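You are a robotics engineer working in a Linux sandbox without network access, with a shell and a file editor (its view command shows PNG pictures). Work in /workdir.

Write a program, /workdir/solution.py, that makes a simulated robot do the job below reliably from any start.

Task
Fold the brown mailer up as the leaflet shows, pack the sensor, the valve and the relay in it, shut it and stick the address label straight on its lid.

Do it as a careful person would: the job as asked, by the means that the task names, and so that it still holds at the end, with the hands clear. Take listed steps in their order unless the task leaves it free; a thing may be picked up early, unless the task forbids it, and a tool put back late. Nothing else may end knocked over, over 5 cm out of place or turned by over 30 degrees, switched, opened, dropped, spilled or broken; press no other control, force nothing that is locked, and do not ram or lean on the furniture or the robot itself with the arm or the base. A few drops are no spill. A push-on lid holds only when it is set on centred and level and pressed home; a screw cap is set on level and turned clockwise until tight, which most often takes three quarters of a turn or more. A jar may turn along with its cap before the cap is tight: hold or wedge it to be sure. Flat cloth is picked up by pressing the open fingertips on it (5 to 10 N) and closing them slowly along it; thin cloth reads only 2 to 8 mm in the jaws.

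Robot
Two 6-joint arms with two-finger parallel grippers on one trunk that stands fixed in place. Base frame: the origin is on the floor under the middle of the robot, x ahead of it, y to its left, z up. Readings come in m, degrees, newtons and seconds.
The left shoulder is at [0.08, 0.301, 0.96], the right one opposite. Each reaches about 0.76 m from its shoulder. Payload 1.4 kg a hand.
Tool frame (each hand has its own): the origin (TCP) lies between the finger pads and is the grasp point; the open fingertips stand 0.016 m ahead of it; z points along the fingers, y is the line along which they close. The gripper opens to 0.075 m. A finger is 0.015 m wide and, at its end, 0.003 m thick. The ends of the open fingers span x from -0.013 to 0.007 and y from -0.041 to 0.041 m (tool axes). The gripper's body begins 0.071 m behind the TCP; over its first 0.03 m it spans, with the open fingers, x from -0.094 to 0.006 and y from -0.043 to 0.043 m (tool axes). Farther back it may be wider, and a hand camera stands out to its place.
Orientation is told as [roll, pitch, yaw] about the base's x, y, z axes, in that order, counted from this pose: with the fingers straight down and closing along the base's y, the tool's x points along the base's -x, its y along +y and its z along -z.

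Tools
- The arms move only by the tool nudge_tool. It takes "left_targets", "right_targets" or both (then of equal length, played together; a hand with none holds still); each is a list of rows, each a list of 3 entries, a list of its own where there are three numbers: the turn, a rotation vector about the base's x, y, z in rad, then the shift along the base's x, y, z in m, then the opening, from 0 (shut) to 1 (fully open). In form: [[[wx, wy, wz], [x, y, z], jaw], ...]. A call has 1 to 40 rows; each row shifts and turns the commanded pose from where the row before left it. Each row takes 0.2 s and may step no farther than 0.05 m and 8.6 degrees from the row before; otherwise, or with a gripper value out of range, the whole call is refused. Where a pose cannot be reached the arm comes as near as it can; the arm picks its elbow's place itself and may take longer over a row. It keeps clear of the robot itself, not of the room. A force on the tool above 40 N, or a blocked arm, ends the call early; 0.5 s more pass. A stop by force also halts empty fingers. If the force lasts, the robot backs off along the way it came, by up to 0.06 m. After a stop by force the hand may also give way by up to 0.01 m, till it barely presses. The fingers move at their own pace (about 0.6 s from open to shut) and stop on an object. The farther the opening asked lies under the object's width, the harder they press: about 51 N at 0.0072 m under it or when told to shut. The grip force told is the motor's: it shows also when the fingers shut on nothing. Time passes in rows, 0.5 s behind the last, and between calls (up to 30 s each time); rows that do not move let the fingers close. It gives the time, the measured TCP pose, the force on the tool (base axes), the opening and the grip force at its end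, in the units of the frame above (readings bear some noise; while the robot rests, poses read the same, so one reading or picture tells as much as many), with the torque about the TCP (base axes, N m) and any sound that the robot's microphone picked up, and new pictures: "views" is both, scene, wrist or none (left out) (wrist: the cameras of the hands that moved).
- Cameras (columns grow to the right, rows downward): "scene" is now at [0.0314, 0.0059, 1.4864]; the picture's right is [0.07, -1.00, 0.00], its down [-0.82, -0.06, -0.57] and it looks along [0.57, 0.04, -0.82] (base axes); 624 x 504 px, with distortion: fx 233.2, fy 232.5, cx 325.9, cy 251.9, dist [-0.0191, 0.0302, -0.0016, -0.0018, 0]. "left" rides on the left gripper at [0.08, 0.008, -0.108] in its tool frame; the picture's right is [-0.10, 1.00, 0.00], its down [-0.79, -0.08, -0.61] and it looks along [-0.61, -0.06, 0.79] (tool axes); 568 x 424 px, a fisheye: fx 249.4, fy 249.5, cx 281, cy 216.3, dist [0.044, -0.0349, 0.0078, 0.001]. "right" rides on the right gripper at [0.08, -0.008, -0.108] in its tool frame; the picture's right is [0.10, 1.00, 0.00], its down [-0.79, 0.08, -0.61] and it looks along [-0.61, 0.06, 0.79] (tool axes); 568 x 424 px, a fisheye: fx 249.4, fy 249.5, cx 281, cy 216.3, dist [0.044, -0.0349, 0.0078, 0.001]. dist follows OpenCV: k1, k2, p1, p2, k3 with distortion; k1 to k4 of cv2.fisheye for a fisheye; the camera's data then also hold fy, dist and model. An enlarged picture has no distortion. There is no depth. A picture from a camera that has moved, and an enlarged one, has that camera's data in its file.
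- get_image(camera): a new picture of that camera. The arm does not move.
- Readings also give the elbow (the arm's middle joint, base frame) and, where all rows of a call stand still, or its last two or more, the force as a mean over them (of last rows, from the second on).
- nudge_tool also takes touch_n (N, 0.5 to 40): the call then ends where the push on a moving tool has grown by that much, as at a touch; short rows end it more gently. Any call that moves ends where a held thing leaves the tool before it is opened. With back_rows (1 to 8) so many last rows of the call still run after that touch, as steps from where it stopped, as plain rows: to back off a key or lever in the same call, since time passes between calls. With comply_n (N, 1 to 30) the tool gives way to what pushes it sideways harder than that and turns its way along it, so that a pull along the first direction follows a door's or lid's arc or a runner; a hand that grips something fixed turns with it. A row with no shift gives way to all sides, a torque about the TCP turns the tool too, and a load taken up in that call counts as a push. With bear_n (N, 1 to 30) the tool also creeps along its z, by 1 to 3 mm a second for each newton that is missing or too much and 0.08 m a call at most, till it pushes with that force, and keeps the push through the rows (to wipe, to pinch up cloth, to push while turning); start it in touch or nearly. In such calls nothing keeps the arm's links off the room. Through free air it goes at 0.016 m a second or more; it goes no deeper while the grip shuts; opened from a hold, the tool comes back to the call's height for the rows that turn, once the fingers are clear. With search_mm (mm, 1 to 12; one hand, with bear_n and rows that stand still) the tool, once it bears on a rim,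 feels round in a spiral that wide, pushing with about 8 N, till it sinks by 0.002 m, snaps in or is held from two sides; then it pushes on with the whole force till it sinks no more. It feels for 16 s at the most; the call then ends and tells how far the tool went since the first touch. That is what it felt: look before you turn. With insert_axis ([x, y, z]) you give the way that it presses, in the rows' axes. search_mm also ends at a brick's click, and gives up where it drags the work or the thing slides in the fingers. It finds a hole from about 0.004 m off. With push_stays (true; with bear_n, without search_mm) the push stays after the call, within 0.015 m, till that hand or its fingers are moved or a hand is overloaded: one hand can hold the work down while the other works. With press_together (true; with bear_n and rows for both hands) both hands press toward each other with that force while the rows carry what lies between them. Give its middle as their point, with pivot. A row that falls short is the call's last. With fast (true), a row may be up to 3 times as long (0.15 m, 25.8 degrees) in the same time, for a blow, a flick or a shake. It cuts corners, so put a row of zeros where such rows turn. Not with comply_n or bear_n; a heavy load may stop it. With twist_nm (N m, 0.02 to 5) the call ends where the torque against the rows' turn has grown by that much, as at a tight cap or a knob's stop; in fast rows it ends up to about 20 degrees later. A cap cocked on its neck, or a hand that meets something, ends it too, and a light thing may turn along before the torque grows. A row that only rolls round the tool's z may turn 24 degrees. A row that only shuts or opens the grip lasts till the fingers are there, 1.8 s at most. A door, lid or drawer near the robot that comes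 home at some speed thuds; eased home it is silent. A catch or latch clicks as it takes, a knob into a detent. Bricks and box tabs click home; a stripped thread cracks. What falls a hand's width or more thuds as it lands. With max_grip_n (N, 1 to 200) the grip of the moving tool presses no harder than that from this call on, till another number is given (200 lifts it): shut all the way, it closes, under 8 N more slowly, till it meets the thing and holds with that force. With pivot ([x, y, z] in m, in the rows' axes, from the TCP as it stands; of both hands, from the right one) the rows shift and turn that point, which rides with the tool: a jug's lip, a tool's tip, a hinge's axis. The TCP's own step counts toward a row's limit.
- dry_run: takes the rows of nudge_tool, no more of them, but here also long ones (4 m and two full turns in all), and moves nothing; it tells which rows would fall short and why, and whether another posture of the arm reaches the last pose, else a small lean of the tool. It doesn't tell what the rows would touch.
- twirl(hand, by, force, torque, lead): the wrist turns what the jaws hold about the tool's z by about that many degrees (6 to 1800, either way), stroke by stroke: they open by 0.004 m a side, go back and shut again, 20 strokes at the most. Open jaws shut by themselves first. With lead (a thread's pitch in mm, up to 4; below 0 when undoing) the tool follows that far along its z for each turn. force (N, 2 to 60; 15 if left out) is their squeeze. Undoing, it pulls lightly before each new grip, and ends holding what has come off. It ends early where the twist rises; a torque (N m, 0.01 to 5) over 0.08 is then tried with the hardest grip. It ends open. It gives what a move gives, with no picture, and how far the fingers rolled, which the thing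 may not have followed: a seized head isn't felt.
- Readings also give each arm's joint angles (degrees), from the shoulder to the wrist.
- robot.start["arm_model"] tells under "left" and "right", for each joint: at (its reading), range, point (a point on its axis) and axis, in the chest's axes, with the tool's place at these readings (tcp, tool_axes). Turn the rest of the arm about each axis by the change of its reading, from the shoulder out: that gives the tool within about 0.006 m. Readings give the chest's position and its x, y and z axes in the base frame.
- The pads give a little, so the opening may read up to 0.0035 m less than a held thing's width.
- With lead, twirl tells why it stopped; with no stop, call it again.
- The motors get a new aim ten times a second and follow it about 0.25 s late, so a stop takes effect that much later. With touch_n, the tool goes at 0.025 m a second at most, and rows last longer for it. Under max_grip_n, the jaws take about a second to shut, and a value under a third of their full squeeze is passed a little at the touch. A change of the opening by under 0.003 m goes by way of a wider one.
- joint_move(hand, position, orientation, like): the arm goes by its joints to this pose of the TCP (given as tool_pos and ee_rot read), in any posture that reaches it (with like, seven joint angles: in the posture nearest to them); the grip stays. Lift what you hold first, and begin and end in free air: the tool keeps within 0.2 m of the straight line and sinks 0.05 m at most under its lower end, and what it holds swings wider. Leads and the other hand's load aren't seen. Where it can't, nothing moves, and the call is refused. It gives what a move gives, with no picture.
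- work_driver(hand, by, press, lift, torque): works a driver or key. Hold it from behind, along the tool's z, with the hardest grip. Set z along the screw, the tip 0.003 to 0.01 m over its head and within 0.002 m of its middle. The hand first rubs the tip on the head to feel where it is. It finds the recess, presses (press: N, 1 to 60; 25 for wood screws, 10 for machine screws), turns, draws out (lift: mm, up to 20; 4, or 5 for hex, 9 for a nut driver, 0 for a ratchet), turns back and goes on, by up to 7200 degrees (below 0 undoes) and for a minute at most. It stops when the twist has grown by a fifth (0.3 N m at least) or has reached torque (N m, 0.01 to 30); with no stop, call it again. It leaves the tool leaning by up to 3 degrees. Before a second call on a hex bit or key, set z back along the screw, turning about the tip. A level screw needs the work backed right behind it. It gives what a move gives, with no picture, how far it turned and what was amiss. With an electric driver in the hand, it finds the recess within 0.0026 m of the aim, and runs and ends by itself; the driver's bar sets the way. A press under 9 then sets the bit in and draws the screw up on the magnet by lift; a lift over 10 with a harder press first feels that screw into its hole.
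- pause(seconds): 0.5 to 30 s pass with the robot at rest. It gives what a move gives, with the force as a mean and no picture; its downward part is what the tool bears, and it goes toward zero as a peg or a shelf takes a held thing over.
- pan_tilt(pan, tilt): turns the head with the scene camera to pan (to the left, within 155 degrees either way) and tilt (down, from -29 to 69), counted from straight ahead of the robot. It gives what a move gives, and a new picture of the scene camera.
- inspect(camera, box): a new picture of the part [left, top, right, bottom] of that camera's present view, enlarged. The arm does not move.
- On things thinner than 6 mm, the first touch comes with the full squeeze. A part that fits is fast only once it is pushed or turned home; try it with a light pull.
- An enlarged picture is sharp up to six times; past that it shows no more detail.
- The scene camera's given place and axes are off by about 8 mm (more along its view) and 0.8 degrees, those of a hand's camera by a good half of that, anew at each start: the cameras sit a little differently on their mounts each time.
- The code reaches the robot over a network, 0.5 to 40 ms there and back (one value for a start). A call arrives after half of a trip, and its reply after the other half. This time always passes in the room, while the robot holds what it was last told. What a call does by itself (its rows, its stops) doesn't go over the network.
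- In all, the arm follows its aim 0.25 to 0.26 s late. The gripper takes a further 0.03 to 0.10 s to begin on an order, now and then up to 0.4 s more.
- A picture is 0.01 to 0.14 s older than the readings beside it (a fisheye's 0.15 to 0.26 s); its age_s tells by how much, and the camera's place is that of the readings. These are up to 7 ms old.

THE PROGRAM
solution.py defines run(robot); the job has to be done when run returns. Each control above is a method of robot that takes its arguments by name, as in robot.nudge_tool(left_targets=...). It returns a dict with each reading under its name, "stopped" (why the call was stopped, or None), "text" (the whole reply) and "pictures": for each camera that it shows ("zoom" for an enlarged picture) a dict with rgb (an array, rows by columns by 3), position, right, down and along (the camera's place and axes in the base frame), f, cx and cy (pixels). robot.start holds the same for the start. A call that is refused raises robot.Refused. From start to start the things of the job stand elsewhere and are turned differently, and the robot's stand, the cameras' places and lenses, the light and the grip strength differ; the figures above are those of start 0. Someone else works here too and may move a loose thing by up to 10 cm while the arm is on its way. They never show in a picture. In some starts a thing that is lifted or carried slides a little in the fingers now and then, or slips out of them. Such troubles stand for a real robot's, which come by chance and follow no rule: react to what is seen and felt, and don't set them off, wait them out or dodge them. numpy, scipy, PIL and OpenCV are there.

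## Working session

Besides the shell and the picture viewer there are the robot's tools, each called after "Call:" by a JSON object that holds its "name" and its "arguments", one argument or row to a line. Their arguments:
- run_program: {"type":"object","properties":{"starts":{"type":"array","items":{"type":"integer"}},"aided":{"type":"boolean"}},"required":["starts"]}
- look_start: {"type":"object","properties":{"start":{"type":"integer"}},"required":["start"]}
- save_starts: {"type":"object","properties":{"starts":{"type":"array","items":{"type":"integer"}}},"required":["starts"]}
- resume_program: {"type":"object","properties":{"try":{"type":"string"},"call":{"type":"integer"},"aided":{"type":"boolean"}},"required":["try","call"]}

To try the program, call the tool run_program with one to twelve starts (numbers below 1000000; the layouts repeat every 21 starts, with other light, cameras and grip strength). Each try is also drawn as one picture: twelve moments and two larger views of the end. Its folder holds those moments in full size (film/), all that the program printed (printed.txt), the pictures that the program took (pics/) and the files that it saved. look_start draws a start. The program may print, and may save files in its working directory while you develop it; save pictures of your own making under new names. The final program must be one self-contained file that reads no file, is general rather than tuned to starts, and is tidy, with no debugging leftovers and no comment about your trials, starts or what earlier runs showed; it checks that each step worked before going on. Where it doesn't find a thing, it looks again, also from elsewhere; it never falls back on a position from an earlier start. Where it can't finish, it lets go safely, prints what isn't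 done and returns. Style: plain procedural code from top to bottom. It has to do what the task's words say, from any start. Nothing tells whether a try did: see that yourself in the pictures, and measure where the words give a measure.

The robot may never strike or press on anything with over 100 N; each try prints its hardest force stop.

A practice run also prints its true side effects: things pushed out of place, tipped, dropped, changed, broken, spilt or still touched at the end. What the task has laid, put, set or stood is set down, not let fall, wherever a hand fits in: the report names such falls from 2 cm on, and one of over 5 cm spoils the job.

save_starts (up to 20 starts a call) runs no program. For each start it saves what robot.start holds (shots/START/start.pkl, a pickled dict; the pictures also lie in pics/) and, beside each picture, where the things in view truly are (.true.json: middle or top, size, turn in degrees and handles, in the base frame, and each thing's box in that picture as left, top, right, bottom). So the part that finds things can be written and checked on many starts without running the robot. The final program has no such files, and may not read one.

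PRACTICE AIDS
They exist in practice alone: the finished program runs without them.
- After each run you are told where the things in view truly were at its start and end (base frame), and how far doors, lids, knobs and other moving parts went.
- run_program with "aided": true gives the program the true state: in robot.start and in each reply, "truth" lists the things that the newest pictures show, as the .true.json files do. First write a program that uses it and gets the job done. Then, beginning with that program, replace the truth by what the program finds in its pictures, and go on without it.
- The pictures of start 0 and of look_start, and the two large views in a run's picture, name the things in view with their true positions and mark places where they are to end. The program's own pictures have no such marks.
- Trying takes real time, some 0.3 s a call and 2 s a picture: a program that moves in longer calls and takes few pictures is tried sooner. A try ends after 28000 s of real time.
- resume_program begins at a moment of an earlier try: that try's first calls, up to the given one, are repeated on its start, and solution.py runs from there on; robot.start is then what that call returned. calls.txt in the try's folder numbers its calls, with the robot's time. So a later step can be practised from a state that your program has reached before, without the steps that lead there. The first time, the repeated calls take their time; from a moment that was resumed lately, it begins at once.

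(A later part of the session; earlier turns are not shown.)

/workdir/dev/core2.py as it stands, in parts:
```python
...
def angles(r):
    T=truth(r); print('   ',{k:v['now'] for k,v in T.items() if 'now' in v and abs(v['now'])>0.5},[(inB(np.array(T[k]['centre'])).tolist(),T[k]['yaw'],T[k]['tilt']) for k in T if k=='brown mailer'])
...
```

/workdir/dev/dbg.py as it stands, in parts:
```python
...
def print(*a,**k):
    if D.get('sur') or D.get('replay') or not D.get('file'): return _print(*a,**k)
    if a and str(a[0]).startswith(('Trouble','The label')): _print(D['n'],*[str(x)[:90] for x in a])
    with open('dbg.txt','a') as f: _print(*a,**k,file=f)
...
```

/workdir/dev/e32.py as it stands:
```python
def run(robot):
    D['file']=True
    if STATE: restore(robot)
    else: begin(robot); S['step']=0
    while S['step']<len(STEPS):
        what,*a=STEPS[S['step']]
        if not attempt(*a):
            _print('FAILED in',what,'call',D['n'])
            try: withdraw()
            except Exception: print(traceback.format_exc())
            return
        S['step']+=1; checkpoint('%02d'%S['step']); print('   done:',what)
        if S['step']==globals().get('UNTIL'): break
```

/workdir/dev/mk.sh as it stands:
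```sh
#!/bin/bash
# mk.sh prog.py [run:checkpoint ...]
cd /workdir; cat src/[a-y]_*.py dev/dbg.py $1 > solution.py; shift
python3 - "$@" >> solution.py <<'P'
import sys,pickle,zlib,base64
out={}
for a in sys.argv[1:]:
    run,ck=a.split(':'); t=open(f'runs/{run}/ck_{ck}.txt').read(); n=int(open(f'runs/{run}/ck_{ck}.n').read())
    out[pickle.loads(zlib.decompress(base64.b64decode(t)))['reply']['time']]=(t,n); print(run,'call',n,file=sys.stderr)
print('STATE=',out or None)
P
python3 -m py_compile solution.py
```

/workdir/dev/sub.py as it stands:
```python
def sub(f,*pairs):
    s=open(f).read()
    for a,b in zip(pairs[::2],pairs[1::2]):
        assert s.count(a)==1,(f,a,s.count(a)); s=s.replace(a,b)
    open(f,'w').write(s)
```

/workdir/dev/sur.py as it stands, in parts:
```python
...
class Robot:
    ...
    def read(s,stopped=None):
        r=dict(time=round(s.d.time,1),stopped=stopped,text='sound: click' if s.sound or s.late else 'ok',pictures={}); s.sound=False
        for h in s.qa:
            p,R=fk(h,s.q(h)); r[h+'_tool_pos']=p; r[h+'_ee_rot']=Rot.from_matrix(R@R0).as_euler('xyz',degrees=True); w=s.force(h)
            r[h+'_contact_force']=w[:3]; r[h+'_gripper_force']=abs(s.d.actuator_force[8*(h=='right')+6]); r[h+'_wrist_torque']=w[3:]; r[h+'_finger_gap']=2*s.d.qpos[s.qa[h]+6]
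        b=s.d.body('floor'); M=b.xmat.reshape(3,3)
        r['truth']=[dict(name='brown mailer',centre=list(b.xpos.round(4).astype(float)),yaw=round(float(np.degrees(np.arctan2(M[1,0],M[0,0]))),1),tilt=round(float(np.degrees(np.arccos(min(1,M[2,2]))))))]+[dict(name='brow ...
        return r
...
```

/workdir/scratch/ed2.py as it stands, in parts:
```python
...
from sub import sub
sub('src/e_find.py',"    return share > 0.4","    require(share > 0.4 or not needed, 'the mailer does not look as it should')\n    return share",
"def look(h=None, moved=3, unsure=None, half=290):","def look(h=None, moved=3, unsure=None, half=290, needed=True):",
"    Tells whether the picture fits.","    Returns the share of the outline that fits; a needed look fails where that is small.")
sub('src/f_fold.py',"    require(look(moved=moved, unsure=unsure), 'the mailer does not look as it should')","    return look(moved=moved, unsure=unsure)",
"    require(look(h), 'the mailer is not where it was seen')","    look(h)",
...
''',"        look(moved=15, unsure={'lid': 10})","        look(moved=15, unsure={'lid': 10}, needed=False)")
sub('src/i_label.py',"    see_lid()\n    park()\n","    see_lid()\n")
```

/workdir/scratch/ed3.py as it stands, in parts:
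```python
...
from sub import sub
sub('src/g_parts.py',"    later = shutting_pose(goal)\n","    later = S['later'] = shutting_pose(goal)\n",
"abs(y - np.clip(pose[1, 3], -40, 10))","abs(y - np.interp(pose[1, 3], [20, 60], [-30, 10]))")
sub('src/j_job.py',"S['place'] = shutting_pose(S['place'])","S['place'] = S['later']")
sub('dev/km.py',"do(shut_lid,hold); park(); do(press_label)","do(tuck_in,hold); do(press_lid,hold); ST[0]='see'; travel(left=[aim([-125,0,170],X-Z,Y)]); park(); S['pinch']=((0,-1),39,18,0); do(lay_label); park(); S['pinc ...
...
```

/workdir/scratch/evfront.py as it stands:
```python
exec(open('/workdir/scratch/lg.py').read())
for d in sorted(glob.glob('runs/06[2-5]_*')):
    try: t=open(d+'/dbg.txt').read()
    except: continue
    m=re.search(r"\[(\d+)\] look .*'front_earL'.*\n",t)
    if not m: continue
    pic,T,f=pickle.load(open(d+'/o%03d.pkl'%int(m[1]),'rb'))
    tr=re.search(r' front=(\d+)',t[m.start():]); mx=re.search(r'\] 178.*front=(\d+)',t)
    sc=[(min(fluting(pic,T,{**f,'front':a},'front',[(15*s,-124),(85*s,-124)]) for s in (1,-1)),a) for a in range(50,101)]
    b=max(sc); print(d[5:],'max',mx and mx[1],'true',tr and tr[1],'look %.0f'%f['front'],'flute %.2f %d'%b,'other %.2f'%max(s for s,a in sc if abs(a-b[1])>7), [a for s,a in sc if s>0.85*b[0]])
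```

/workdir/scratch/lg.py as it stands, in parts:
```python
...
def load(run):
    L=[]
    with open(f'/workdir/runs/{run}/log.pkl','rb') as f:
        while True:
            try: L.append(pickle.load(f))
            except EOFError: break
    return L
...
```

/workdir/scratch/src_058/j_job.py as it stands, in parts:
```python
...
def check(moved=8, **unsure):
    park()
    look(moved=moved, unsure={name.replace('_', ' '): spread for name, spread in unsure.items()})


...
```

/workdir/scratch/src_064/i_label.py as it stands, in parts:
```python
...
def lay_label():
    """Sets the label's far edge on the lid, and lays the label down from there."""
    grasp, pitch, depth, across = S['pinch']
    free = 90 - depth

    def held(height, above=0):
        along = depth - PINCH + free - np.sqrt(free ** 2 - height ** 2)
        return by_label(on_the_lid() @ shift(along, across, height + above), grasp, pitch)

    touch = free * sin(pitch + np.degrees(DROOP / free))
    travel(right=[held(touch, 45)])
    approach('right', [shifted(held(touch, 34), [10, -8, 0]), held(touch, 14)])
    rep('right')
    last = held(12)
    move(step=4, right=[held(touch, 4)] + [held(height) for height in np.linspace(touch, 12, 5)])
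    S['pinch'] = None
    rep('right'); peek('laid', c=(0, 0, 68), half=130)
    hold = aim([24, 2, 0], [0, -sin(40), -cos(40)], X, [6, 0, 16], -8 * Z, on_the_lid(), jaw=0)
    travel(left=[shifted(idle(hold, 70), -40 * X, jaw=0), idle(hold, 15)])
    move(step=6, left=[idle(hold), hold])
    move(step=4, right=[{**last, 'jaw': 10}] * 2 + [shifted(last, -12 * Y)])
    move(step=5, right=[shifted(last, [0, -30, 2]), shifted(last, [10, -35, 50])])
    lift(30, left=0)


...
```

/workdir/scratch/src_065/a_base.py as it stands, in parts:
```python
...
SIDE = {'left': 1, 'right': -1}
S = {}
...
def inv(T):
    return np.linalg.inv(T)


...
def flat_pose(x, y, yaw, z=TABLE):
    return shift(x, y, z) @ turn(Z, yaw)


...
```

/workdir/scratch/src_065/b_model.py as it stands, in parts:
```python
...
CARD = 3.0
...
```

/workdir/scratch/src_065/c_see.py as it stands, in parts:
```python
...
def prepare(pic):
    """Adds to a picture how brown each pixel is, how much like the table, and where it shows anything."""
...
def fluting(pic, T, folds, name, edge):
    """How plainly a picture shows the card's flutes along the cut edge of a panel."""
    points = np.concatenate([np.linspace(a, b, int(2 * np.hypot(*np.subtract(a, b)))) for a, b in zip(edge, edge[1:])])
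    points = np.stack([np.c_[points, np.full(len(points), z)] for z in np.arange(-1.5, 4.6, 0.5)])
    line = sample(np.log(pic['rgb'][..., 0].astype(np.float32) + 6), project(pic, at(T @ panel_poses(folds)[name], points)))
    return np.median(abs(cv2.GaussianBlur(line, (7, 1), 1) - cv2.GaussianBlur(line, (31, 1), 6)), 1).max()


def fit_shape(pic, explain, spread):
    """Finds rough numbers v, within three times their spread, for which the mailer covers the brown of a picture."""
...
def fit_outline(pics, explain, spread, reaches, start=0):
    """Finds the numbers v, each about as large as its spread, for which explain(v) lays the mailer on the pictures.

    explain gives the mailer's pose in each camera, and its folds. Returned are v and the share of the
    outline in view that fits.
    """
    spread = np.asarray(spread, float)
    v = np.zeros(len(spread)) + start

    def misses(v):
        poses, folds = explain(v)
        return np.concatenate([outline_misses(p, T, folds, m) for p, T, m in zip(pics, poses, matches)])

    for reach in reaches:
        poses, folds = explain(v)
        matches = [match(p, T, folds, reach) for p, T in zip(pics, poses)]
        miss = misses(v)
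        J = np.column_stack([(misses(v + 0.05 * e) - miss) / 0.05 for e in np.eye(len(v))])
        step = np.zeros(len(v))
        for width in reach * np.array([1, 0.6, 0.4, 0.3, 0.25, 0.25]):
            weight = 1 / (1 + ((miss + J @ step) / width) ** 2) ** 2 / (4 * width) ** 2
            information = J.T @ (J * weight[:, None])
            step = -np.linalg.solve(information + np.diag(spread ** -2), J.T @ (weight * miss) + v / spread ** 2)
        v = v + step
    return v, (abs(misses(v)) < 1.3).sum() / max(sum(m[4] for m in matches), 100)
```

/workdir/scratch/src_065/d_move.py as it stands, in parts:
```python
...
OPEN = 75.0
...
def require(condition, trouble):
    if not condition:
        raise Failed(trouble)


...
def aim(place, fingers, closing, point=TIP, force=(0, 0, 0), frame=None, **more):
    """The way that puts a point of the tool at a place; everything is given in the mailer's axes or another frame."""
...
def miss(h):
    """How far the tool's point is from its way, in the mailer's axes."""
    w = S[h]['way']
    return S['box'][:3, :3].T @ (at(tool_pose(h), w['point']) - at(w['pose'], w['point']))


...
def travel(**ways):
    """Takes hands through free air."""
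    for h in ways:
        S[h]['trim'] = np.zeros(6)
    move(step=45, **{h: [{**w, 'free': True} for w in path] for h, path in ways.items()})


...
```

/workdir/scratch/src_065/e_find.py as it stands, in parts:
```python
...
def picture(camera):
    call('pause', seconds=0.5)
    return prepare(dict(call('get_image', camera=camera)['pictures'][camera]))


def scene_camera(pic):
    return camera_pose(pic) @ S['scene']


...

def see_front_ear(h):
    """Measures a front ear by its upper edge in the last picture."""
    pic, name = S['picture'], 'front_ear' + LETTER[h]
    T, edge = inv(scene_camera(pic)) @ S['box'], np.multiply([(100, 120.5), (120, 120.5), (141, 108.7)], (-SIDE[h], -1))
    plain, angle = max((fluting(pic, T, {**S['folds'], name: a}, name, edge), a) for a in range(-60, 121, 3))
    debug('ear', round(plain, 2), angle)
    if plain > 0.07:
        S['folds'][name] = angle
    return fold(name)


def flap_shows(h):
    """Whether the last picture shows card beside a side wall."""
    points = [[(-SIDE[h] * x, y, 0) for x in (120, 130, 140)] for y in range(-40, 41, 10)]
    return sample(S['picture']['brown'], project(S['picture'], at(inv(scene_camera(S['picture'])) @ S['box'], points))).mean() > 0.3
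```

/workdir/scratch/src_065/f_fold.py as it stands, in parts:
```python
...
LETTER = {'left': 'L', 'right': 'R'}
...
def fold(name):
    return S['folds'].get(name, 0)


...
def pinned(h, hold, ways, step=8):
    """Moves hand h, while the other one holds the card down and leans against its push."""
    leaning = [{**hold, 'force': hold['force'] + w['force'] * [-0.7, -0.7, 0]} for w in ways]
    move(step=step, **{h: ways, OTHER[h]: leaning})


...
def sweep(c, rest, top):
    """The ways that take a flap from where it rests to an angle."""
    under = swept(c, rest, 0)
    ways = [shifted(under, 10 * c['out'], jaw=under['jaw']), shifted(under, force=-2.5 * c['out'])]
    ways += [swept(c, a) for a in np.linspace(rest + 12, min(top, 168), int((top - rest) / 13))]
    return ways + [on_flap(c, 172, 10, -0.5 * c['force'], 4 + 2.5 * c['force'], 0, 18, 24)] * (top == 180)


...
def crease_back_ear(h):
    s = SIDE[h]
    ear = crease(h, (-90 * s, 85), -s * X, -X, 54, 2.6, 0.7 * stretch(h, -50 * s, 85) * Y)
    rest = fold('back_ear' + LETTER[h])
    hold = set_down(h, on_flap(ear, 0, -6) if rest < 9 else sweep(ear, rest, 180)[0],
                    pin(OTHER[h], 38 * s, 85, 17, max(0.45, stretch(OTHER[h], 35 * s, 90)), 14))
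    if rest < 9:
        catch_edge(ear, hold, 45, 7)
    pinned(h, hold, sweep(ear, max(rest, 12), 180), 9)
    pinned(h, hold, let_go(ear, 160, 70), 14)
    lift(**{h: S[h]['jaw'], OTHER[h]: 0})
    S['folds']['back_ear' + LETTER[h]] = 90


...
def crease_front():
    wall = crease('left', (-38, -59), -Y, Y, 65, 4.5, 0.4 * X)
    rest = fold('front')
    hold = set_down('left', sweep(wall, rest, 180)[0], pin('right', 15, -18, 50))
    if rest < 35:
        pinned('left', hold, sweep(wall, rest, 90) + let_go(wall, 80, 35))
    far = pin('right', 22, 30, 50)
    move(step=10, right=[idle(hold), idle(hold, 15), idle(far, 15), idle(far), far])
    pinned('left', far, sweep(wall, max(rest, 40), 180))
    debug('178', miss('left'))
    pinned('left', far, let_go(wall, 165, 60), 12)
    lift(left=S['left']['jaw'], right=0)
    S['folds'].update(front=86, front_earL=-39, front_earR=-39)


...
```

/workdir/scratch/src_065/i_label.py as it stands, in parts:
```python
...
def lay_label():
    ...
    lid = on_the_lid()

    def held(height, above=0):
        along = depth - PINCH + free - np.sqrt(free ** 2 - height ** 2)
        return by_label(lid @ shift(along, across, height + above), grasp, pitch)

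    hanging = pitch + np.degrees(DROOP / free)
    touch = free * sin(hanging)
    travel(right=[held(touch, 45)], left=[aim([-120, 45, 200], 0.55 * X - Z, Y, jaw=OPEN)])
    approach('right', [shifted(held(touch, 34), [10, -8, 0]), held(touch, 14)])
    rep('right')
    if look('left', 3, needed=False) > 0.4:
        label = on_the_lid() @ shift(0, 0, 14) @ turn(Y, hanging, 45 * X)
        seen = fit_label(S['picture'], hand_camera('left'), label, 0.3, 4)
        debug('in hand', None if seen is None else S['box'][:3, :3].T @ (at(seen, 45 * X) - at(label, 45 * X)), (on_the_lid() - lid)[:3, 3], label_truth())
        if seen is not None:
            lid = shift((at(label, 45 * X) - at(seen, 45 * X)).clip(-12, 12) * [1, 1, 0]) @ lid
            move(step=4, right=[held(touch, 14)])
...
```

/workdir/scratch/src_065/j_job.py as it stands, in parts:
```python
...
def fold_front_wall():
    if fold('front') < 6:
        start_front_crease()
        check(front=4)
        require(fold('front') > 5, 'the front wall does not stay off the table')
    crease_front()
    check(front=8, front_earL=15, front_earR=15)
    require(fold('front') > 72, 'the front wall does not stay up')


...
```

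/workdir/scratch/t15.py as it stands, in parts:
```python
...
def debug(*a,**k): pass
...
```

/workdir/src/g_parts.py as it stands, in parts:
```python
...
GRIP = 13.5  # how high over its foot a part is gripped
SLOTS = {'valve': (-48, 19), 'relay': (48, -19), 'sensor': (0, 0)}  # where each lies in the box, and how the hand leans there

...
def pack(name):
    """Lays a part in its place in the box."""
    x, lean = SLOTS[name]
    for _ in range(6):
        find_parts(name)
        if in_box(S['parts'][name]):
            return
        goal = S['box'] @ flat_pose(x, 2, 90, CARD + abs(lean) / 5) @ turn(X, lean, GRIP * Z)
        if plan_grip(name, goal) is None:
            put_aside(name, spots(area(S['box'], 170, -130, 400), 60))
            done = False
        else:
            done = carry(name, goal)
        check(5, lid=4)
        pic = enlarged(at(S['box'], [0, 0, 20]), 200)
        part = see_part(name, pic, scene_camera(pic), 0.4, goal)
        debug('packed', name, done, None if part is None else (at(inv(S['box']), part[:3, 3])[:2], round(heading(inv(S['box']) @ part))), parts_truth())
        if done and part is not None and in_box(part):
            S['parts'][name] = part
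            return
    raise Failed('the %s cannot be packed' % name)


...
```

```bash
cd /workdir; cat > /tmp/ed.py <<'E'
exec(open('/workdir/dev/sub.py').read())
sub('src/c_see.py',
"""    v = np.zeros(len(spread)) + start

    def misses(v):""",
"""    v = np.zeros(len(spread)) + start
    centre = v * (abs(v) > spread)

    def misses(v):""",
"J.T @ (weight * miss) + v / spread ** 2)","J.T @ (weight * miss) + (v - centre) / spread ** 2)")
sub('src/f_fold.py',
"if rest < 9 else sweep","if rest < 13 else sweep",
"    if rest < 9:\n","    if rest < 13:\n",
"""    pinned('left', far, sweep(wall, max(rest, 40), 180))
    debug('178', miss('left'))
""",
"""    ways = sweep(wall, max(rest, 40), 180)
    pinned('left', far, ways)
    debug('178', miss('left'))
    if miss('left')[1] < -5:
        S['left']['trim'][:3] -= 0.7 * (miss('left')[1] + 3) * S['box'][:3, 1]
        pinned('left', far, ways[-3:])
        debug('178b', miss('left'))
        S['left']['trim'] = np.zeros(6)
""")
sub('src/g_parts.py',
"SLOTS = {'valve': (-48, 19), 'relay': (48, -19), 'sensor': (0, 0)}","SLOTS = {'valve': (-48, 8, 19), 'relay': (48, 6, -19), 'sensor': (0, 6, 0)}",
"    x, lean = SLOTS[name]","    x, y, lean = SLOTS[name]",
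"flat_pose(x, 2, 90, CARD","flat_pose(x, y, 90, CARD")
sub('src/i_label.py',
"    travel(right=[held(touch, 45)], left=[aim([-120, 45, 200], 0.55 * X - Z, Y, jaw=OPEN)])\n",
"    travel(right=[held(touch, 45)])\n    travel(left=[aim([-150, 60, 190], 0.8 * X - 0.1 * Y - Z, Y, jaw=OPEN)])\n")
E
python3 /tmp/ed.py; grep -h "\] 178" runs/06[2-5]_*/dbg.txt | cut -c1-150; python3 scratch/evfront.py
```

```text
[81] 178 [-7.  -9.7 -0.9] | Lbackear=74 box[9. 3. 1.] y-1 t0
[82] 178 [-2.  -6.2 13.6] | front=156 Lfrontear=-58 Rfrontear=-58 Lbackear=89 box[-4. -6.  1.] y0 t0
[121] 178 [ 8.6 -3.  21.1] | front=150 Lfrontear=-34 Rfrontear=-34 Lbackear=90 box[-3.  5.  1.] y0 t0
[108] 178 [-4.6 -8.4 13. ] | front=155 Lfrontear=-52 Rfrontear=-52 Lbackear=90 box[1. 4. 1.] y-0 t0
[112] 178 [ -2.8 -15.9  10.1] | front=149 Lfrontear=-33 Rfrontear=-33 Lbackear=90 box[-4. -1.  1.] y-1 t0
[136] 178 [ 9.1 -0.1 14. ] | front=162 Lfrontear=-74 Rfrontear=-74 Lbackear=90 box[-1. -2.  1.] y-0 t0
[140] 178 [ -4.6 -11.   12.1] | front=153 Lfrontear=-45 Rfrontear=-45 Lbackear=89 box[-0.  3.  1.] y0 t0
[130] 178 [ -2.5 -15.8  12.5] | front=147 Lfrontear=-25 Rfrontear=-25 Lbackear=90 box[ 2. -2.  1.] y-1 t0
[121] 178 [-1.5 -8.9 14.3] | front=155 Lfrontear=-52 Rfrontear=-52 Lbackear=90 box[1. 1. 1.] y-0 t0
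[98] 178 [ 0.7  0.9 13.2] | front=162 Lfrontear=-78 back=1 Rfrontear=-78 Lbackear=90 box[-0. -2.  1.] y-0 t0
[122] 178 [13.  -3.8 21.2] | front=150 Lfrontear=-36 Rfrontear=-36 Lbackear=90 box[-7. -8.  1.] y-0 t0
[82] 178 [-3.5 -5.3  3.5] | front=162 Lfrontear=-78 Rfrontear=-78 Lbackear=90 box[9. 2. 1.] y-1 t0
[121] 178 [ -3.6 -12.5   5.4] | front=155 Lfrontear=-54 Rfrontear=-54 Lbackear=90 box[-2.  5.  1.] y-0 t0
[112] 178 [ -4.  -14.7   3. ] | front=154 Lfrontear=-52 Rfrontear=-52 Lbackear=90 box[-3. -0.  1.] y-1 t0
[111] 178 [-2.5 -3.7  7.1] | front=162 Lfrontear=-79 Rfrontear=-79 Lbackear=90 box[ 0. -4.  1.] y0 t0
[138] 178 [-2.3 -6.   3.8] | front=162 Lfrontear=-78 Rfrontear=-78 Lbackear=90 box[-2.  4.  1.] y-1 t0
[98] 178 [-3.  -8.4  4. ] | front=162 Lfrontear=-78 Rfrontear=-78 Lbackear=89 box[-0.  4.  1.] y-1 t0
[136] 178 [ 6.  -0.9  8.9] | front=162 Lfrontear=-79 Rfrontear=-79 Lbackear=90 box[-1. -3.  1.] y-0 t0
[139] 178 [ -7.4 -10.8   3.1] | Lfrontear=-78 front=162 Rfrontear=-78 Lbackear=89 box[-1.  3.  1.] y-0 t0
[119] 178 [ -7.3 -12.9   2. ] | front=154 Lfrontear=-48 Rfrontear=-48 Lbackear=90 box[-0. -4.  1.] y-1 t0
[128] 178 [-4.  -7.6  4.3] | front=162 Lfrontear=-79 Rfrontear=-79 Lbackear=90 box[0. 0. 1.] y-0 t0
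[104] 178 [ 5.2 -1.1  7.9] | front=162 Lfrontear=-79 Rfrontear=-79 Lbackear=91 box[-0. -2.  1.] y0 t0
[124] 178 [ -1.9 -10.6   6.6] | front=155 Lfrontear=-53 Rfrontear=-53 Lbackear=89 box[-3.  5.  1.] y0 t0
[112] 178 [-2.1 -3.5  5.9] | front=162 Lfrontear=-79 Rfrontear=-79 Lbackear=90 box[-2. -4.  1.] y-0 t0
[111] 178 [-1.9 -5.6  5.5] | front=161 Lfrontear=-78 Rfrontear=-78 Lbackear=90 box[-0.  4.  1.] y-1 t0
[104] 178 [-0.1 -2.2  7.1] | front=162 Lfrontear=-79 Rfrontear=-79 Lbackear=90 box[ 3. -2.  1.] y-1 t0
[98] 178 [ -7.  -13.4  -1. ] | front=161 Lfrontear=-74 Rfrontear=-74 Lbackear=90 box[ 3. -0.  1.] y-1 t0
[127] 178 [-0.2  1.1  9.1] | front=162 Lfrontear=-79 Rfrontear=-79 Lbackear=90 box[-2. -3.  1.] y-0 t0
[140] 178 [-3.8 -6.1  5. ] | front=162 Lfrontear=-78 Rfrontear=-78 Lbackear=89 box[-0.  2.  1.] y-1 t0
[127] 178 [ -9.5 -16.4   1.4] | front=148 Lfrontear=-31 Rfrontear=-31 Lbackear=90 box[ 0. -3.  1.] y-1 t0
[158] 178 [-4.3 -3.5  6.5] | front=162 Lfrontear=-79 Rfrontear=-79 Lbackear=90 box[-4.  6.  1.] y1 t0
[118] 178 [-0.4 -2.7  6.5] | front=162 Lfrontear=-78 Rfrontear=-78 Lbackear=89 box[-3.  1.  1.] y-0 t0
064_start0 max 162 true 87 look 86 flute 0.50 88 other 0.02 [84, 85, 86, 87, 88, 89]
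064_start10 max 155 true 86 look 83 flute 0.26 85 other 0.01 [83, 84, 85, 86, 87]
064_start12 max 154 true 85 look 84 flute 0.20 85 other 0.01 [82, 83, 84, 85, 86]
064_start13 max 162 true 88 look 86 flute 0.43 87 other 0.01 [85, 86, 87, 88, 89]
064_start14 max 162 true 87 look 85 flute 0.31 88 other 0.01 [84, 85, 86, 87, 88, 89]
064_start15 max 162 true 87 look 86 flute 0.33 84 other 0.01 [84, 85, 86, 87, 88, 89]
064_start2 max 162 true 88 look 86 flute 0.23 85 other 0.01 [84, 85, 86, 87, 88, 89]
064_start3 max 162 true 87 look 85 flute 0.27 84 other 0.01 [84, 85, 86, 87, 88, 89]
064_start4 max 154 true 85 look 83 flute 0.46 86 other 0.02 [81, 82, 83, 84, 85, 86]
064_start5 max 162 true 88 look 86 flute 0.33 87 other 0.02 [84, 85, 86, 87, 88, 89]
064_start7 max 162 true 87 look 85 flute 0.53 86 other 0.01 [83, 85, 86, 87, 88]
065_start10 max 155 true 85 look 83 flute 0.29 85 other 0.01 [83, 84, 85, 86, 87]
065_start13 max 162 true 88 look 86 flute 0.33 85 other 0.01 [84, 85, 86, 87, 88, 89, 90]
065_start15 max 161 true 87 look 86 flute 0.32 86 other 0.01 [84, 85, 86, 87, 88]
065_start16 max 162 true 87 look 85 flute 0.51 86 other 0.01 [84, 85, 86, 87, 88]
065_start18 max 161 true 86 look 85 flute 0.44 84 other 0.02 [82, 83, 84, 85, 86, 87]
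065_start2 max 162 true 88 look 86 flute 0.22 85 other 0.02 [85, 86, 87, 88, 89, 90]
065_start3 max 162 true 87 look 85 flute 0.29 87 other 0.02 [85, 86, 87, 88, 89]
065_start4 max 148 true 82 look 87 flute 0.48 79 other 0.02 [78, 79, 80, 81, 82, 83]
065_start6 max 162 true 88 look 86 flute 0.27 90 other 0.01 [85, 86, 87, 88, 89, 90]
065_start8 max 162 true 87 look 86 flute 0.33 88 other 0.01 [84, 85, 86, 87, 88]
```

```bash
cd /workdir; cat > /tmp/ed.py <<'E'
exec(open('/workdir/dev/sub.py').read())
s=open('src/e_find.py').read()
a=s.index('def see_front_ear'); b=s.index('def flap_shows')
s=s[:a]+'''def see_fold(name, edges, angles):
    """Measures a fold by the cut edges of its panel in the last picture."""
    T = inv(scene_camera(S['picture'])) @ S['box']
    plain = np.array([min(fluting(S['picture'], T, {**S['folds'], name: a}, name, edge) for edge in edges) for a in angles])
    if plain.max() > 0.07:
        S['folds'][name] = angles[(plain > 0.85 * plain.max()) & (abs(angles - angles[plain.argmax()]) < 7)].mean()
    debug('edge', name, round(plain.max(), 2), fold(name))
    return fold(name)


def see_front_wall():
    return see_fold('front', [[(15 * s, -124), (85 * s, -124)] for s in (1, -1)], np.arange(50, 101))


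def see_front_ear(h):
    edge = [(-SIDE[h] * x, -y) for x, y in ((100, 120.5), (120, 120.5), (141, 108.7))]
    return see_fold('front_ear' + LETTER[h], [edge], np.arange(-60, 121, 3))


'''+s[b:]
open('src/e_find.py','w').write(s)
sub('src/j_job.py',
"""    crease_front()
    check(front=8, front_earL=15, front_earR=15)
    require(""","""    for _ in range(2):
        crease_front()
        check(front=8, front_earL=15, front_earR=15)
        if see_front_wall() > 82:
            break
    require(""")
E
python3 /tmp/ed.py; cat dev/L.py; cat > /tmp/t.py <<'E'
exec(open('/workdir/scratch/lg.py').read())
print(open('runs/065_start2/dbg.txt').read().split('[149]')[1][:300])
pic,T,f=pickle.load(open('runs/065_start2/o149.pkl','rb'))
pic=prepare(pic)
f0={**f,'back_earR':90}
def explain(v): return [T@flat_pose(*v[:3],0)],{**f0,'back_earR':90+v[3]}
spread=np.array([8,8,3.2,35.])
v0=fit_shape(pic,explain,spread); print(v0)
print(fit_outline([pic],explain,spread,(12,7,4,3,3),v0))
E
python3 /tmp/t.py
```

```text
import glob,pickle,time,sys,json
for f in sorted(glob.glob('/workdir/src/[a-y]_*.py'))+['/workdir/dev/dbg.py']: exec(compile(open(f).read(),f,'exec'))
np.set_printoptions(precision=2,suppress=True,linewidth=200)
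 look  [-1.2  1.3  0.5] {'back_earR': 91} 0.88 | Lfrontear=-40 front=88 Lbackear=90 Rfrontear=-40 box[-3. -4.  1.] y-0 t0
CHECKPOINT 05 call 149 t 278.0
   done: the right back ear

[ -0.96   0.96   0.   -82.95]
(array([  0.01,   0.  ,  -0.  , -78.  ]), np.float64(0.9390625))
```

```bash
cd /workdir; cp -r src scratch/src_066; dev/mk.sh dev/e32.py
```

```text
(no output)
```

Call:
{"name": "run_program", "arguments": {
  "starts": [2,4,13,15,17,19,1,9,11,0,5,7],
  "aided": true
}}

```text
start 2: the program ran to its end; ended at 958 s after 488 calls; force stops 0; side effects: none; picture: runs/066_start2/film.png
truly, at the start (base frame, m): brown mailer middle [0.354, 0.08, 0.741], turned -106.0 degrees; sensor middle [0.54, 0.234, 0.748], turned 23.0 degrees; brown mailer inside top [0.358, 0.079, 0.743], turned -106.0 degrees; valve middle [0.318, 0.438, 0.749], turned -50.0 degrees; relay middle [0.483, 0.371, 0.75], turned -16.0 degrees; address label middle [0.435, -0.265, 0.815], turned -116.0 degrees; brown mailer right front ear middle [0.235, -0.007, 0.741], turned to -0.0 degrees (shut 90.0, open 0.0); brown mailer right outer wall middle [0.319, -0.041, 0.741], turned to -0.0 degrees (shut 90.0, open 0.0); brown mailer left front ear middle [0.3, 0.217, 0.741], turned to -0.0 degrees (shut 90.0, open 0.0); brown mailer right wall top middle [0.31, -0.075, 0.741], turned to 0.0 degrees (shut 90.0, open 0.0); brown mailer right inner wall middle [0.3, -0.109, 0.741], turned to 0.0 degrees (shut 90.0, open 0.0); brown mailer front wall middle [0.267, 0.105, 0.741], turned to 0.0 degrees (shut 90.0, open 0.0); brown mailer left wall top middle [0.399, 0.236, 0.741], turned to 0.0 degrees (shut 90.0, open 0.0); brown mailer left inner wall middle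 [0.409, 0.27, 0.741], turned to 0.0 degrees (shut 90.0, open 0.0); brown mailer left outer wall middle [0.389, 0.201, 0.741], turned to -0.0 degrees (shut 90.0, open 0.0); brown mailer right back ear middle [0.409, -0.056, 0.741], turned to 0.0 degrees (shut 90.0, open 0.0)
truly, at the end (base frame, m): brown mailer middle [0.408, 0.015, 0.741], turned -91.0 degrees; address label middle [0.41, -0.006, 0.805], turned -91.0 degrees; label feeder middle [0.469, -0.284, 0.777], turned -115.0 degrees; brown mailer left wall top middle [0.41, 0.106, 0.807], turned to 84.8 degrees (shut 90.0, open 0.0); brown mailer left front ear middle [0.377, 0.106, 0.773], turned to 89.5 degrees (shut 90.0, open 0.0); brown mailer left outer wall middle [0.41, 0.109, 0.774], turned to 89.6 degrees (shut 90.0, open 0.0); brown mailer left inner wall middle [0.41, 0.102, 0.775], turned to 94.6 degrees (shut 90.0, open 0.0); brown mailer right wall top middle [0.406, -0.075, 0.807], turned to 88.6 degrees (shut 90.0, open 0.0); brown mailer right front ear middle [0.373, -0.074, 0.773], turned to 89.5 degrees (shut 90.0, open 0.0); brown mailer left lid wing middle [0.418, 0.097, 0.78], turned to 91.7 degrees (shut 90.0, open 0.0); brown mailer right outer wall middle [0.406, -0.078, 0.774], turned to 89.6 degrees (shut 90.0, open 0.0); brown mailer left back ear middle [0.446, 0.105, 0.775], turned to 89.5 degrees (shut 90.0, open 0.0); brown mailer right inner wall middle [0.406, -0.071, 0.775], turned to 90.7 degrees (shut 90.0, open 0.0); brown mailer right lid wing middle [0.415, -0.066, 0.78], turned to 91.0 degrees (shut 90.0, open 0.0); brown mailer right back ear middle [0.442, -0.075, 0.775], turned to 89.6 degrees (shut 90.0, open 0.0); brown mailer front wall middle [0.349,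 0.017, 0.774], turned to 90.3 degrees (shut 90.0, open 0.0)
truly, parts that move: brown mailer right front ear turns from 90 (shut) to 0 (open) degrees: -0 at the start, -78.8 to 172 on the way, 89.5 at the end; brown mailer right outer wall turns from 90 (shut) to 0 (open) degrees: -0 at the start, -0 to 90.4 on the way, 89.6 at the end; brown mailer left front ear turns from 90 (shut) to 0 (open) degrees: -0 at the start, -78.8 to 172 on the way, 89.5 at the end; brown mailer right wall top turns from 90 (shut) to 0 (open) degrees: 0 at the start, 0 to 98.9 on the way, 88.6 at the end; brown mailer right inner wall turns from 90 (shut) to 0 (open) degrees: 0 at the start, 0 to 110.8 on the way, 90.7 at the end; brown mailer front wall turns from 90 (shut) to 0 (open) degrees: 0 at the start, 0 to 162.1 on the way, 90.3 at the end; brown mailer left wall top turns from 90 (shut) to 0 (open) degrees: 0 at the start, 0 to 91.3 on the way, 84.8 at the end; brown mailer left inner wall turns from 90 (shut) to 0 (open) degrees: 0 at the start, 0 to 106.5 on the way, 94.6 at the end
458 The label lies 4 mm and 0.8 degrees off its place.
458 Trouble: the lid has opened
488 The label lies 5 mm and 0.7 degrees off its place.

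start 4: the program ran to its end; ended at 1012 s after 549 calls; force stops 0; side effects: none; picture: runs/066_start4/film.png
truly, at the start (base frame, m): brown mailer middle [0.434, -0.101, 0.741], turned -83.0 degrees; sensor middle [0.366, 0.317, 0.748], turned -36.0 degrees; brown mailer inside top [0.437, -0.1, 0.743], turned -83.0 degrees; valve middle [0.311, 0.195, 0.749], turned -79.0 degrees; relay middle [0.608, 0.121, 0.75], turned 1.0 degrees; address label middle [0.576, -0.438, 0.815], turned -63.0 degrees; brown mailer front wall middle [0.343, -0.112, 0.741], turned to 0.0 degrees (shut 90.0, open 0.0); brown mailer right front ear middle [0.359, -0.227, 0.741], turned to -0.0 degrees (shut 90.0, open 0.0); brown mailer left front ear middle [0.329, 0.003, 0.741], turned to -0.0 degrees (shut 90.0, open 0.0); brown mailer right outer wall middle [0.449, -0.226, 0.741], turned to -0.0 degrees (shut 90.0, open 0.0); brown mailer right wall top middle [0.454, -0.261, 0.741], turned to 0.0 degrees (shut 90.0, open 0.0); brown mailer right inner wall middle [0.458, -0.296, 0.741], turned to 0.0 degrees (shut 90.0, open 0.0); brown mailer left outer wall middle [0.418, 0.024, 0.741], turned to -0.0 degrees (shut 90.0, open 0.0); brown mailer back wall middle [0.524, -0.089, 0.741], turned to -0.0 degrees (shut 90.0, open 0.0); brown mailer left wall top middle [0.413, 0.06, 0.741], turned to 0.0 degrees (shut 90.0, open 0.0); brown mailer right back ear middle [0.538, -0.205, 0.741], turned to 0.0 degrees (shut 90.0, open 0.0)
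truly, at the end (base frame, m): brown mailer middle [0.385, -0.024, 0.741], turned -87.0 degrees; address label middle [0.394, -0.038, 0.806], turned -87.0 degrees; brown mailer right wall top middle [0.39, -0.114, 0.806], turned to 93.2 degrees (shut 90.0, open 0.0); brown mailer right front ear middle [0.355, -0.116, 0.775], turned to 89.5 degrees (shut 90.0, open 0.0); brown mailer left wall top middle [0.381, 0.066, 0.807], turned to 79.4 degrees (shut 90.0, open 0.0); brown mailer right outer wall middle [0.39, -0.118, 0.774], turned to 89.5 degrees (shut 90.0, open 0.0); brown mailer left front ear middle [0.345, 0.064, 0.775], turned to 89.5 degrees (shut 90.0, open 0.0); brown mailer right inner wall middle [0.39, -0.111, 0.774], turned to 86.2 degrees (shut 90.0, open 0.0); brown mailer left outer wall middle [0.381, 0.069, 0.774], turned to 89.6 degrees (shut 90.0, open 0.0); brown mailer right lid wing middle [0.398, -0.105, 0.78], turned to 91.4 degrees (shut 90.0, open 0.0); brown mailer left inner wall middle [0.381, 0.062, 0.776], turned to 99.9 degrees (shut 90.0, open 0.0); brown mailer left lid wing middle [0.389, 0.058, 0.78], turned to 89.2 degrees (shut 90.0, open 0.0); brown mailer right back ear middle [0.426, -0.113, 0.775], turned to 89.5 degrees (shut 90.0, open 0.0); brown mailer left back ear middle [0.416, 0.068, 0.775], turned to 89.5 degrees (shut 90.0, open 0.0); label feeder middle [0.61, -0.42, 0.777], turned -63.0 degrees; brown mailer front wall middle [0.324, -0.028, 0.774], turned to 85.2 degrees (shut 90.0, open 0.0)
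truly, parts that move: brown mailer front wall turns from 90 (shut) to 0 (open) degrees: 0 at the start, 0 to 161.2 on the way, 85.2 at the end; brown mailer right front ear turns from 90 (shut) to 0 (open) degrees: -0 at the start, -77.8 to 172 on the way, 89.5 at the end; brown mailer left front ear turns from 90 (shut) to 0 (open) degrees: -0 at the start, -77.8 to 172 on the way, 89.5 at the end; brown mailer right outer wall turns from 90 (shut) to 0 (open) degrees: -0 at the start, -0 to 90.4 on the way, 89.5 at the end; brown mailer right wall top turns from 90 (shut) to 0 (open) degrees: 0 at the start, 0 to 94.4 on the way, 93.2 at the end; brown mailer right inner wall turns from 90 (shut) to 0 (open) degrees: 0 at the start, -0.1 to 117 on the way, 86.2 at the end; brown mailer left outer wall turns from 90 (shut) to 0 (open) degrees: -0 at the start, -0 to 90.4 on the way, 89.6 at the end; brown mailer back wall turns from 90 (shut) to 0 (open) degrees: -0 at the start, -0.2 to 91.2 on the way, 84.8 at the end
472 Trouble: the lid does not stay shut
549 The label lies 6 mm and 0.2 degrees off its place.

start 13: the program ran to its end; ended at 889 s after 475 calls; force stops 0; side effects: none; picture: runs/066_start13/film.png
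truly, at the start (base frame, m): brown mailer middle [0.437, -0.119, 0.741], turned -72.0 degrees; sensor middle [0.412, 0.259, 0.748], turned -90.0 degrees; brown mailer inside top [0.441, -0.118, 0.743], turned -72.0 degrees; valve middle [0.555, 0.149, 0.749], turned 92.0 degrees; relay middle [0.506, 0.235, 0.75], turned -4.0 degrees; address label middle [0.588, -0.373, 0.815], turned -112.0 degrees; brown mailer left front ear middle [0.316, -0.035, 0.741], turned to -0.0 degrees (shut 90.0, open 0.0); brown mailer front wall middle [0.351, -0.146, 0.741], turned to 0.0 degrees (shut 90.0, open 0.0); brown mailer left outer wall middle [0.399, 0.001, 0.741], turned to -0.0 degrees (shut 90.0, open 0.0); brown mailer left wall top middle [0.388, 0.035, 0.741], turned to 0.0 degrees (shut 90.0, open 0.0); brown mailer right front ear middle [0.387, -0.257, 0.741], turned to -0.0 degrees (shut 90.0, open 0.0); brown mailer left inner wall middle [0.378, 0.069, 0.741], turned to 0.0 degrees (shut 90.0, open 0.0); brown mailer right outer wall middle [0.476, -0.239, 0.741], turned to -0.0 degrees (shut 90.0, open 0.0); brown mailer left back ear middle [0.488, 0.019, 0.741], turned to 0.0 degrees (shut 90.0, open 0.0); brown mailer back wall middle [0.525, -0.091, 0.741], turned to -0.0 degrees (shut 90.0, open 0.0); brown mailer right wall top middle [0.487, -0.273, 0.741], turned to 0.0 degrees (shut 90.0, open 0.0)
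truly, at the end (base frame, m): brown mailer middle [0.4, -0.03, 0.741], turned -91.0 degrees; address label middle [0.403, -0.052, 0.805], turned -90.0 degrees; brown mailer right wall top middle [0.399, -0.121, 0.807], turned to 88.1 degrees (shut 90.0, open 0.0); brown mailer right front ear middle [0.363, -0.12, 0.775], turned to 89.5 degrees (shut 90.0, open 0.0); brown mailer right outer wall middle [0.399, -0.124, 0.774], turned to 89.5 degrees (shut 90.0, open 0.0); brown mailer right inner wall middle [0.399, -0.117, 0.775], turned to 91.2 degrees (shut 90.0, open 0.0); brown mailer right lid wing middle [0.408, -0.112, 0.78], turned to 91.9 degrees (shut 90.0, open 0.0); brown mailer right back ear middle [0.435, -0.121, 0.775], turned to 89.5 degrees (shut 90.0, open 0.0); brown mailer left wall top middle [0.401, 0.06, 0.807], turned to 87.2 degrees (shut 90.0, open 0.0); brown mailer left front ear middle [0.366, 0.06, 0.775], turned to 89.5 degrees (shut 90.0, open 0.0); label feeder middle [0.623, -0.387, 0.777], turned -112.0 degrees; brown mailer left outer wall middle [0.401, 0.063, 0.774], turned to 89.5 degrees (shut 90.0, open 0.0); brown mailer left inner wall middle [0.401, 0.056, 0.775], turned to 92.1 degrees (shut 90.0, open 0.0); brown mailer left lid wing middle [0.41, 0.052, 0.78], turned to 89.1 degrees (shut 90.0, open 0.0); brown mailer front wall middle [0.338, -0.03, 0.774], turned to 84.5 degrees (shut 90.0, open 0.0); brown mailer tuck flap middle [0.348, -0.03, 0.773], turned to 80.6 degrees (shut 90.0, open 0.0)
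truly, parts that move: brown mailer left front ear turns from 90 (shut) to 0 (open) degrees: -0 at the start, -78.4 to 172 on the way, 89.5 at the end; brown mailer front wall turns from 90 (shut) to 0 (open) degrees: 0 at the start, 0 to 161.6 on the way, 84.5 at the end; brown mailer left outer wall turns from 90 (shut) to 0 (open) degrees: -0 at the start, -0 to 90.4 on the way, 89.5 at the end; brown mailer left wall top turns from 90 (shut) to 0 (open) degrees: 0 at the start, 0 to 94 on the way, 87.2 at the end; brown mailer right front ear turns from 90 (shut) to 0 (open) degrees: -0 at the start, -78.4 to 172 on the way, 89.5 at the end; brown mailer left inner wall turns from 90 (shut) to 0 (open) degrees: 0 at the start, 0 to 110 on the way, 92.1 at the end; brown mailer right outer wall turns from 90 (shut) to 0 (open) degrees: -0 at the start, -0 to 90.5 on the way, 89.5 at the end; brown mailer left back ear turns from 90 (shut) to 0 (open) degrees: 0 at the start, 0 to 172 on the way, 89.6 at the end
475 The label lies 5 mm and 0.4 degrees off its place.

start 15: the program ran to its end; ended at 919 s after 470 calls; force stops 0; side effects: none; picture: runs/066_start15/film.png
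truly, at the start (base frame, m): brown mailer middle [0.411, -0.156, 0.741], turned -68.0 degrees; sensor middle [0.393, 0.136, 0.748], turned 171.0 degrees; brown mailer inside top [0.414, -0.154, 0.743], turned -68.0 degrees; valve middle [0.575, 0.208, 0.749], turned 137.0 degrees; relay middle [0.764, 0.19, 0.75], turned 121.0 degrees; address label middle [0.589, -0.462, 0.815], turned -63.0 degrees; brown mailer right front ear middle [0.369, -0.297, 0.741], turned to -0.0 degrees (shut 90.0, open 0.0); brown mailer front wall middle [0.326, -0.189, 0.741], turned to 0.0 degrees (shut 90.0, open 0.0); brown mailer right outer wall middle [0.457, -0.273, 0.741], turned to -0.0 degrees (shut 90.0, open 0.0); brown mailer right wall top middle [0.47, -0.306, 0.741], turned to 0.0 degrees (shut 90.0, open 0.0); brown mailer right inner wall middle [0.483, -0.339, 0.741], turned to 0.0 degrees (shut 90.0, open 0.0); brown mailer left front ear middle [0.284, -0.081, 0.741], turned to -0.0 degrees (shut 90.0, open 0.0); brown mailer right back ear middle [0.537, -0.231, 0.741], turned to 0.0 degrees (shut 90.0, open 0.0); brown mailer back wall middle [0.496, -0.122, 0.741], turned to -0.0 degrees (shut 90.0, open 0.0); brown mailer left outer wall middle [0.364, -0.038, 0.741], turned to -0.0 degrees (shut 90.0, open 0.0); brown mailer left wall top middle [0.351, -0.005, 0.741], turned to 0.0 degrees (shut 90.0, open 0.0)
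truly, at the end (base frame, m): brown mailer middle [0.399, -0.021, 0.741], turned -89.0 degrees; address label middle [0.405, -0.049, 0.807], turned -89.0 degrees; brown mailer right wall top middle [0.401, -0.111, 0.807], turned to 88.1 degrees (shut 90.0, open 0.0); brown mailer right front ear middle [0.368, -0.112, 0.773], turned to 89.5 degrees (shut 90.0, open 0.0); brown mailer right outer wall middle [0.401, -0.114, 0.774], turned to 89.6 degrees (shut 90.0, open 0.0); brown mailer right inner wall middle [0.401, -0.107, 0.775], turned to 91.3 degrees (shut 90.0, open 0.0); brown mailer right lid wing middle [0.409, -0.102, 0.781], turned to 91.7 degrees (shut 90.0, open 0.0); brown mailer right back ear middle [0.437, -0.11, 0.775], turned to 89.6 degrees (shut 90.0, open 0.0); brown mailer left wall top middle [0.397, 0.069, 0.807], turned to 88.1 degrees (shut 90.0, open 0.0); brown mailer left front ear middle [0.363, 0.068, 0.773], turned to 89.5 degrees (shut 90.0, open 0.0); brown mailer left outer wall middle [0.397, 0.073, 0.774], turned to 89.6 degrees (shut 90.0, open 0.0); label feeder middle [0.622, -0.444, 0.777], turned -63.0 degrees; brown mailer left inner wall middle [0.397, 0.065, 0.775], turned to 91.3 degrees (shut 90.0, open 0.0); brown mailer left lid wing middle [0.405, 0.061, 0.781], turned to 89.6 degrees (shut 90.0, open 0.0); brown mailer left back ear middle [0.433, 0.07, 0.775], turned to 89.6 degrees (shut 90.0, open 0.0); brown mailer front wall middle [0.339, -0.022, 0.774], turned to 89.0 degrees (shut 90.0, open 0.0)
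truly, parts that move: brown mailer right front ear turns from 90 (shut) to 0 (open) degrees: -0 at the start, -78.9 to 172 on the way, 89.5 at the end; brown mailer front wall turns from 90 (shut) to 0 (open) degrees: 0 at the start, 0 to 161.7 on the way, 89 at the end; brown mailer right outer wall turns from 90 (shut) to 0 (open) degrees: -0 at the start, -0 to 90.4 on the way, 89.6 at the end; brown mailer right wall top turns from 90 (shut) to 0 (open) degrees: 0 at the start, 0 to 90.7 on the way, 88.1 at the end; brown mailer right inner wall turns from 90 (shut) to 0 (open) degrees: 0 at the start, 0 to 113.1 on the way, 91.3 at the end; brown mailer left front ear turns from 90 (shut) to 0 (open) degrees: -0 at the start, -78.9 to 172 on the way, 89.5 at the end; brown mailer right back ear turns from 90 (shut) to 0 (open) degrees: 0 at the start, 0 to 172 on the way, 89.6 at the end; brown mailer back wall turns from 90 (shut) to 0 (open) degrees: -0 at the start, -0.3 to 91.2 on the way, 84.3 at the end
470 The label lies 10 mm and 0.3 degrees off its place.

start 17: the program ran to its end; ended at 877 s after 457 calls; force stops 1, the hardest at 40 N; side effects: none; picture: runs/066_start17/film.png
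truly, at the start (base frame, m): brown mailer middle [0.429, -0.166, 0.741], turned -92.0 degrees; sensor middle [0.44, 0.187, 0.748], turned -90.0 degrees; brown mailer inside top [0.433, -0.166, 0.743], turned -92.0 degrees; valve middle [0.559, 0.115, 0.749], turned 114.0 degrees; relay middle [0.601, 0.203, 0.75], turned 156.0 degrees; address label middle [0.492, -0.49, 0.815], turned -105.0 degrees; brown mailer front wall middle [0.338, -0.162, 0.741], turned to 0.0 degrees (shut 90.0, open 0.0); brown mailer right front ear middle [0.335, -0.278, 0.741], turned to -0.0 degrees (shut 90.0, open 0.0); brown mailer right outer wall middle [0.424, -0.292, 0.741], turned to -0.0 degrees (shut 90.0, open 0.0); brown mailer right wall top middle [0.423, -0.327, 0.741], turned to 0.0 degrees (shut 90.0, open 0.0); brown mailer left front ear middle [0.344, -0.046, 0.741], turned to -0.0 degrees (shut 90.0, open 0.0); brown mailer back wall middle [0.521, -0.169, 0.741], turned to -0.0 degrees (shut 90.0, open 0.0); brown mailer right inner wall middle [0.422, -0.363, 0.741], turned to 0.0 degrees (shut 90.0, open 0.0); brown mailer right back ear middle [0.515, -0.285, 0.741], turned to 0.0 degrees (shut 90.0, open 0.0); brown mailer left outer wall middle [0.434, -0.04, 0.741], turned to -0.0 degrees (shut 90.0, open 0.0); brown mailer left wall top middle [0.436, -0.004, 0.741], turned to 0.0 degrees (shut 90.0, open 0.0)
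truly, at the end (base frame, m): brown mailer middle [0.399, -0.013, 0.741], turned -87.0 degrees; address label middle [0.403, -0.024, 0.805], turned -87.0 degrees; label feeder middle [0.529, -0.5, 0.777], turned -105.0 degrees; brown mailer right wall top middle [0.403, -0.103, 0.807], turned to 87.5 degrees (shut 90.0, open 0.0); brown mailer right front ear middle [0.367, -0.104, 0.775], turned to 89.5 degrees (shut 90.0, open 0.0); brown mailer left wall top middle [0.395, 0.077, 0.807], turned to 84.3 degrees (shut 90.0, open 0.0); brown mailer right outer wall middle [0.403, -0.106, 0.774], turned to 89.5 degrees (shut 90.0, open 0.0); brown mailer left front ear middle [0.359, 0.076, 0.775], turned to 89.5 degrees (shut 90.0, open 0.0); brown mailer right inner wall middle [0.403, -0.099, 0.775], turned to 91.9 degrees (shut 90.0, open 0.0); brown mailer left outer wall middle [0.395, 0.081, 0.774], turned to 89.5 degrees (shut 90.0, open 0.0); brown mailer right lid wing middle [0.412, -0.094, 0.78], turned to 91.1 degrees (shut 90.0, open 0.0); brown mailer left inner wall middle [0.395, 0.074, 0.775], turned to 95.0 degrees (shut 90.0, open 0.0); brown mailer right back ear middle [0.439, -0.101, 0.775], turned to 89.5 degrees (shut 90.0, open 0.0); brown mailer left lid wing middle [0.404, 0.07, 0.78], turned to 89.1 degrees (shut 90.0, open 0.0); brown mailer left back ear middle [0.431, 0.079, 0.775], turned to 89.5 degrees (shut 90.0, open 0.0); brown mailer front wall middle [0.337, -0.016, 0.774], turned to 84.2 degrees (shut 90.0, open 0.0)
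truly, parts that move: brown mailer front wall turns from 90 (shut) to 0 (open) degrees: 0 at the start, 0 to 161.5 on the way, 84.2 at the end; brown mailer right front ear turns from 90 (shut) to 0 (open) degrees: -0 at the start, -78.6 to 172 on the way, 89.5 at the end; brown mailer right outer wall turns from 90 (shut) to 0 (open) degrees: -0 at the start, -0 to 90.5 on the way, 89.5 at the end; brown mailer right wall top turns from 90 (shut) to 0 (open) degrees: 0 at the start, 0 to 89.6 on the way, 87.5 at the end; brown mailer left front ear turns from 90 (shut) to 0 (open) degrees: -0 at the start, -78.6 to 172 on the way, 89.5 at the end; brown mailer back wall turns from 90 (shut) to 0 (open) degrees: -0 at the start, -0.3 to 91.2 on the way, 83.9 at the end; brown mailer right inner wall turns from 90 (shut) to 0 (open) degrees: 0 at the start, -0.1 to 110.9 on the way, 91.9 at the end; brown mailer right back ear turns from 90 (shut) to 0 (open) degrees: 0 at the start, 0 to 172 on the way, 89.5 at the end
457 The label lies 8 mm and 0.2 degrees off its place.

start 19: the program ran to its end; ended at 868 s after 448 calls; force stops 0; side effects: none; picture: runs/066_start19/film.png
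truly, at the start (base frame, m): brown mailer middle [0.46, -0.156, 0.741], turned -88.0 degrees; sensor middle [0.573, 0.171, 0.748], turned 71.0 degrees; brown mailer inside top [0.464, -0.156, 0.743], turned -88.0 degrees; valve middle [0.648, 0.069, 0.749], turned -2.0 degrees; relay middle [0.541, 0.284, 0.75], turned 4.0 degrees; address label middle [0.656, -0.424, 0.815], turned -116.0 degrees; brown mailer right front ear middle [0.373, -0.275, 0.741], turned to -0.0 degrees (shut 90.0, open 0.0); brown mailer front wall middle [0.369, -0.158, 0.741], turned to 0.0 degrees (shut 90.0, open 0.0); brown mailer right outer wall middle [0.464, -0.282, 0.741], turned to -0.0 degrees (shut 90.0, open 0.0); brown mailer right wall top middle [0.465, -0.317, 0.741], turned to 0.0 degrees (shut 90.0, open 0.0); brown mailer left inner wall middle [0.454, 0.041, 0.741], turned to 0.0 degrees (shut 90.0, open 0.0); brown mailer left front ear middle [0.366, -0.042, 0.741], turned to -0.0 degrees (shut 90.0, open 0.0); brown mailer right inner wall middle [0.466, -0.353, 0.741], turned to 0.0 degrees (shut 90.0, open 0.0); brown mailer left wall top middle [0.455, 0.006, 0.741], turned to 0.0 degrees (shut 90.0, open 0.0); brown mailer left outer wall middle [0.456, -0.03, 0.741], turned to -0.0 degrees (shut 90.0, open 0.0); brown mailer right back ear middle [0.553, -0.269, 0.741], turned to 0.0 degrees (shut 90.0, open 0.0)
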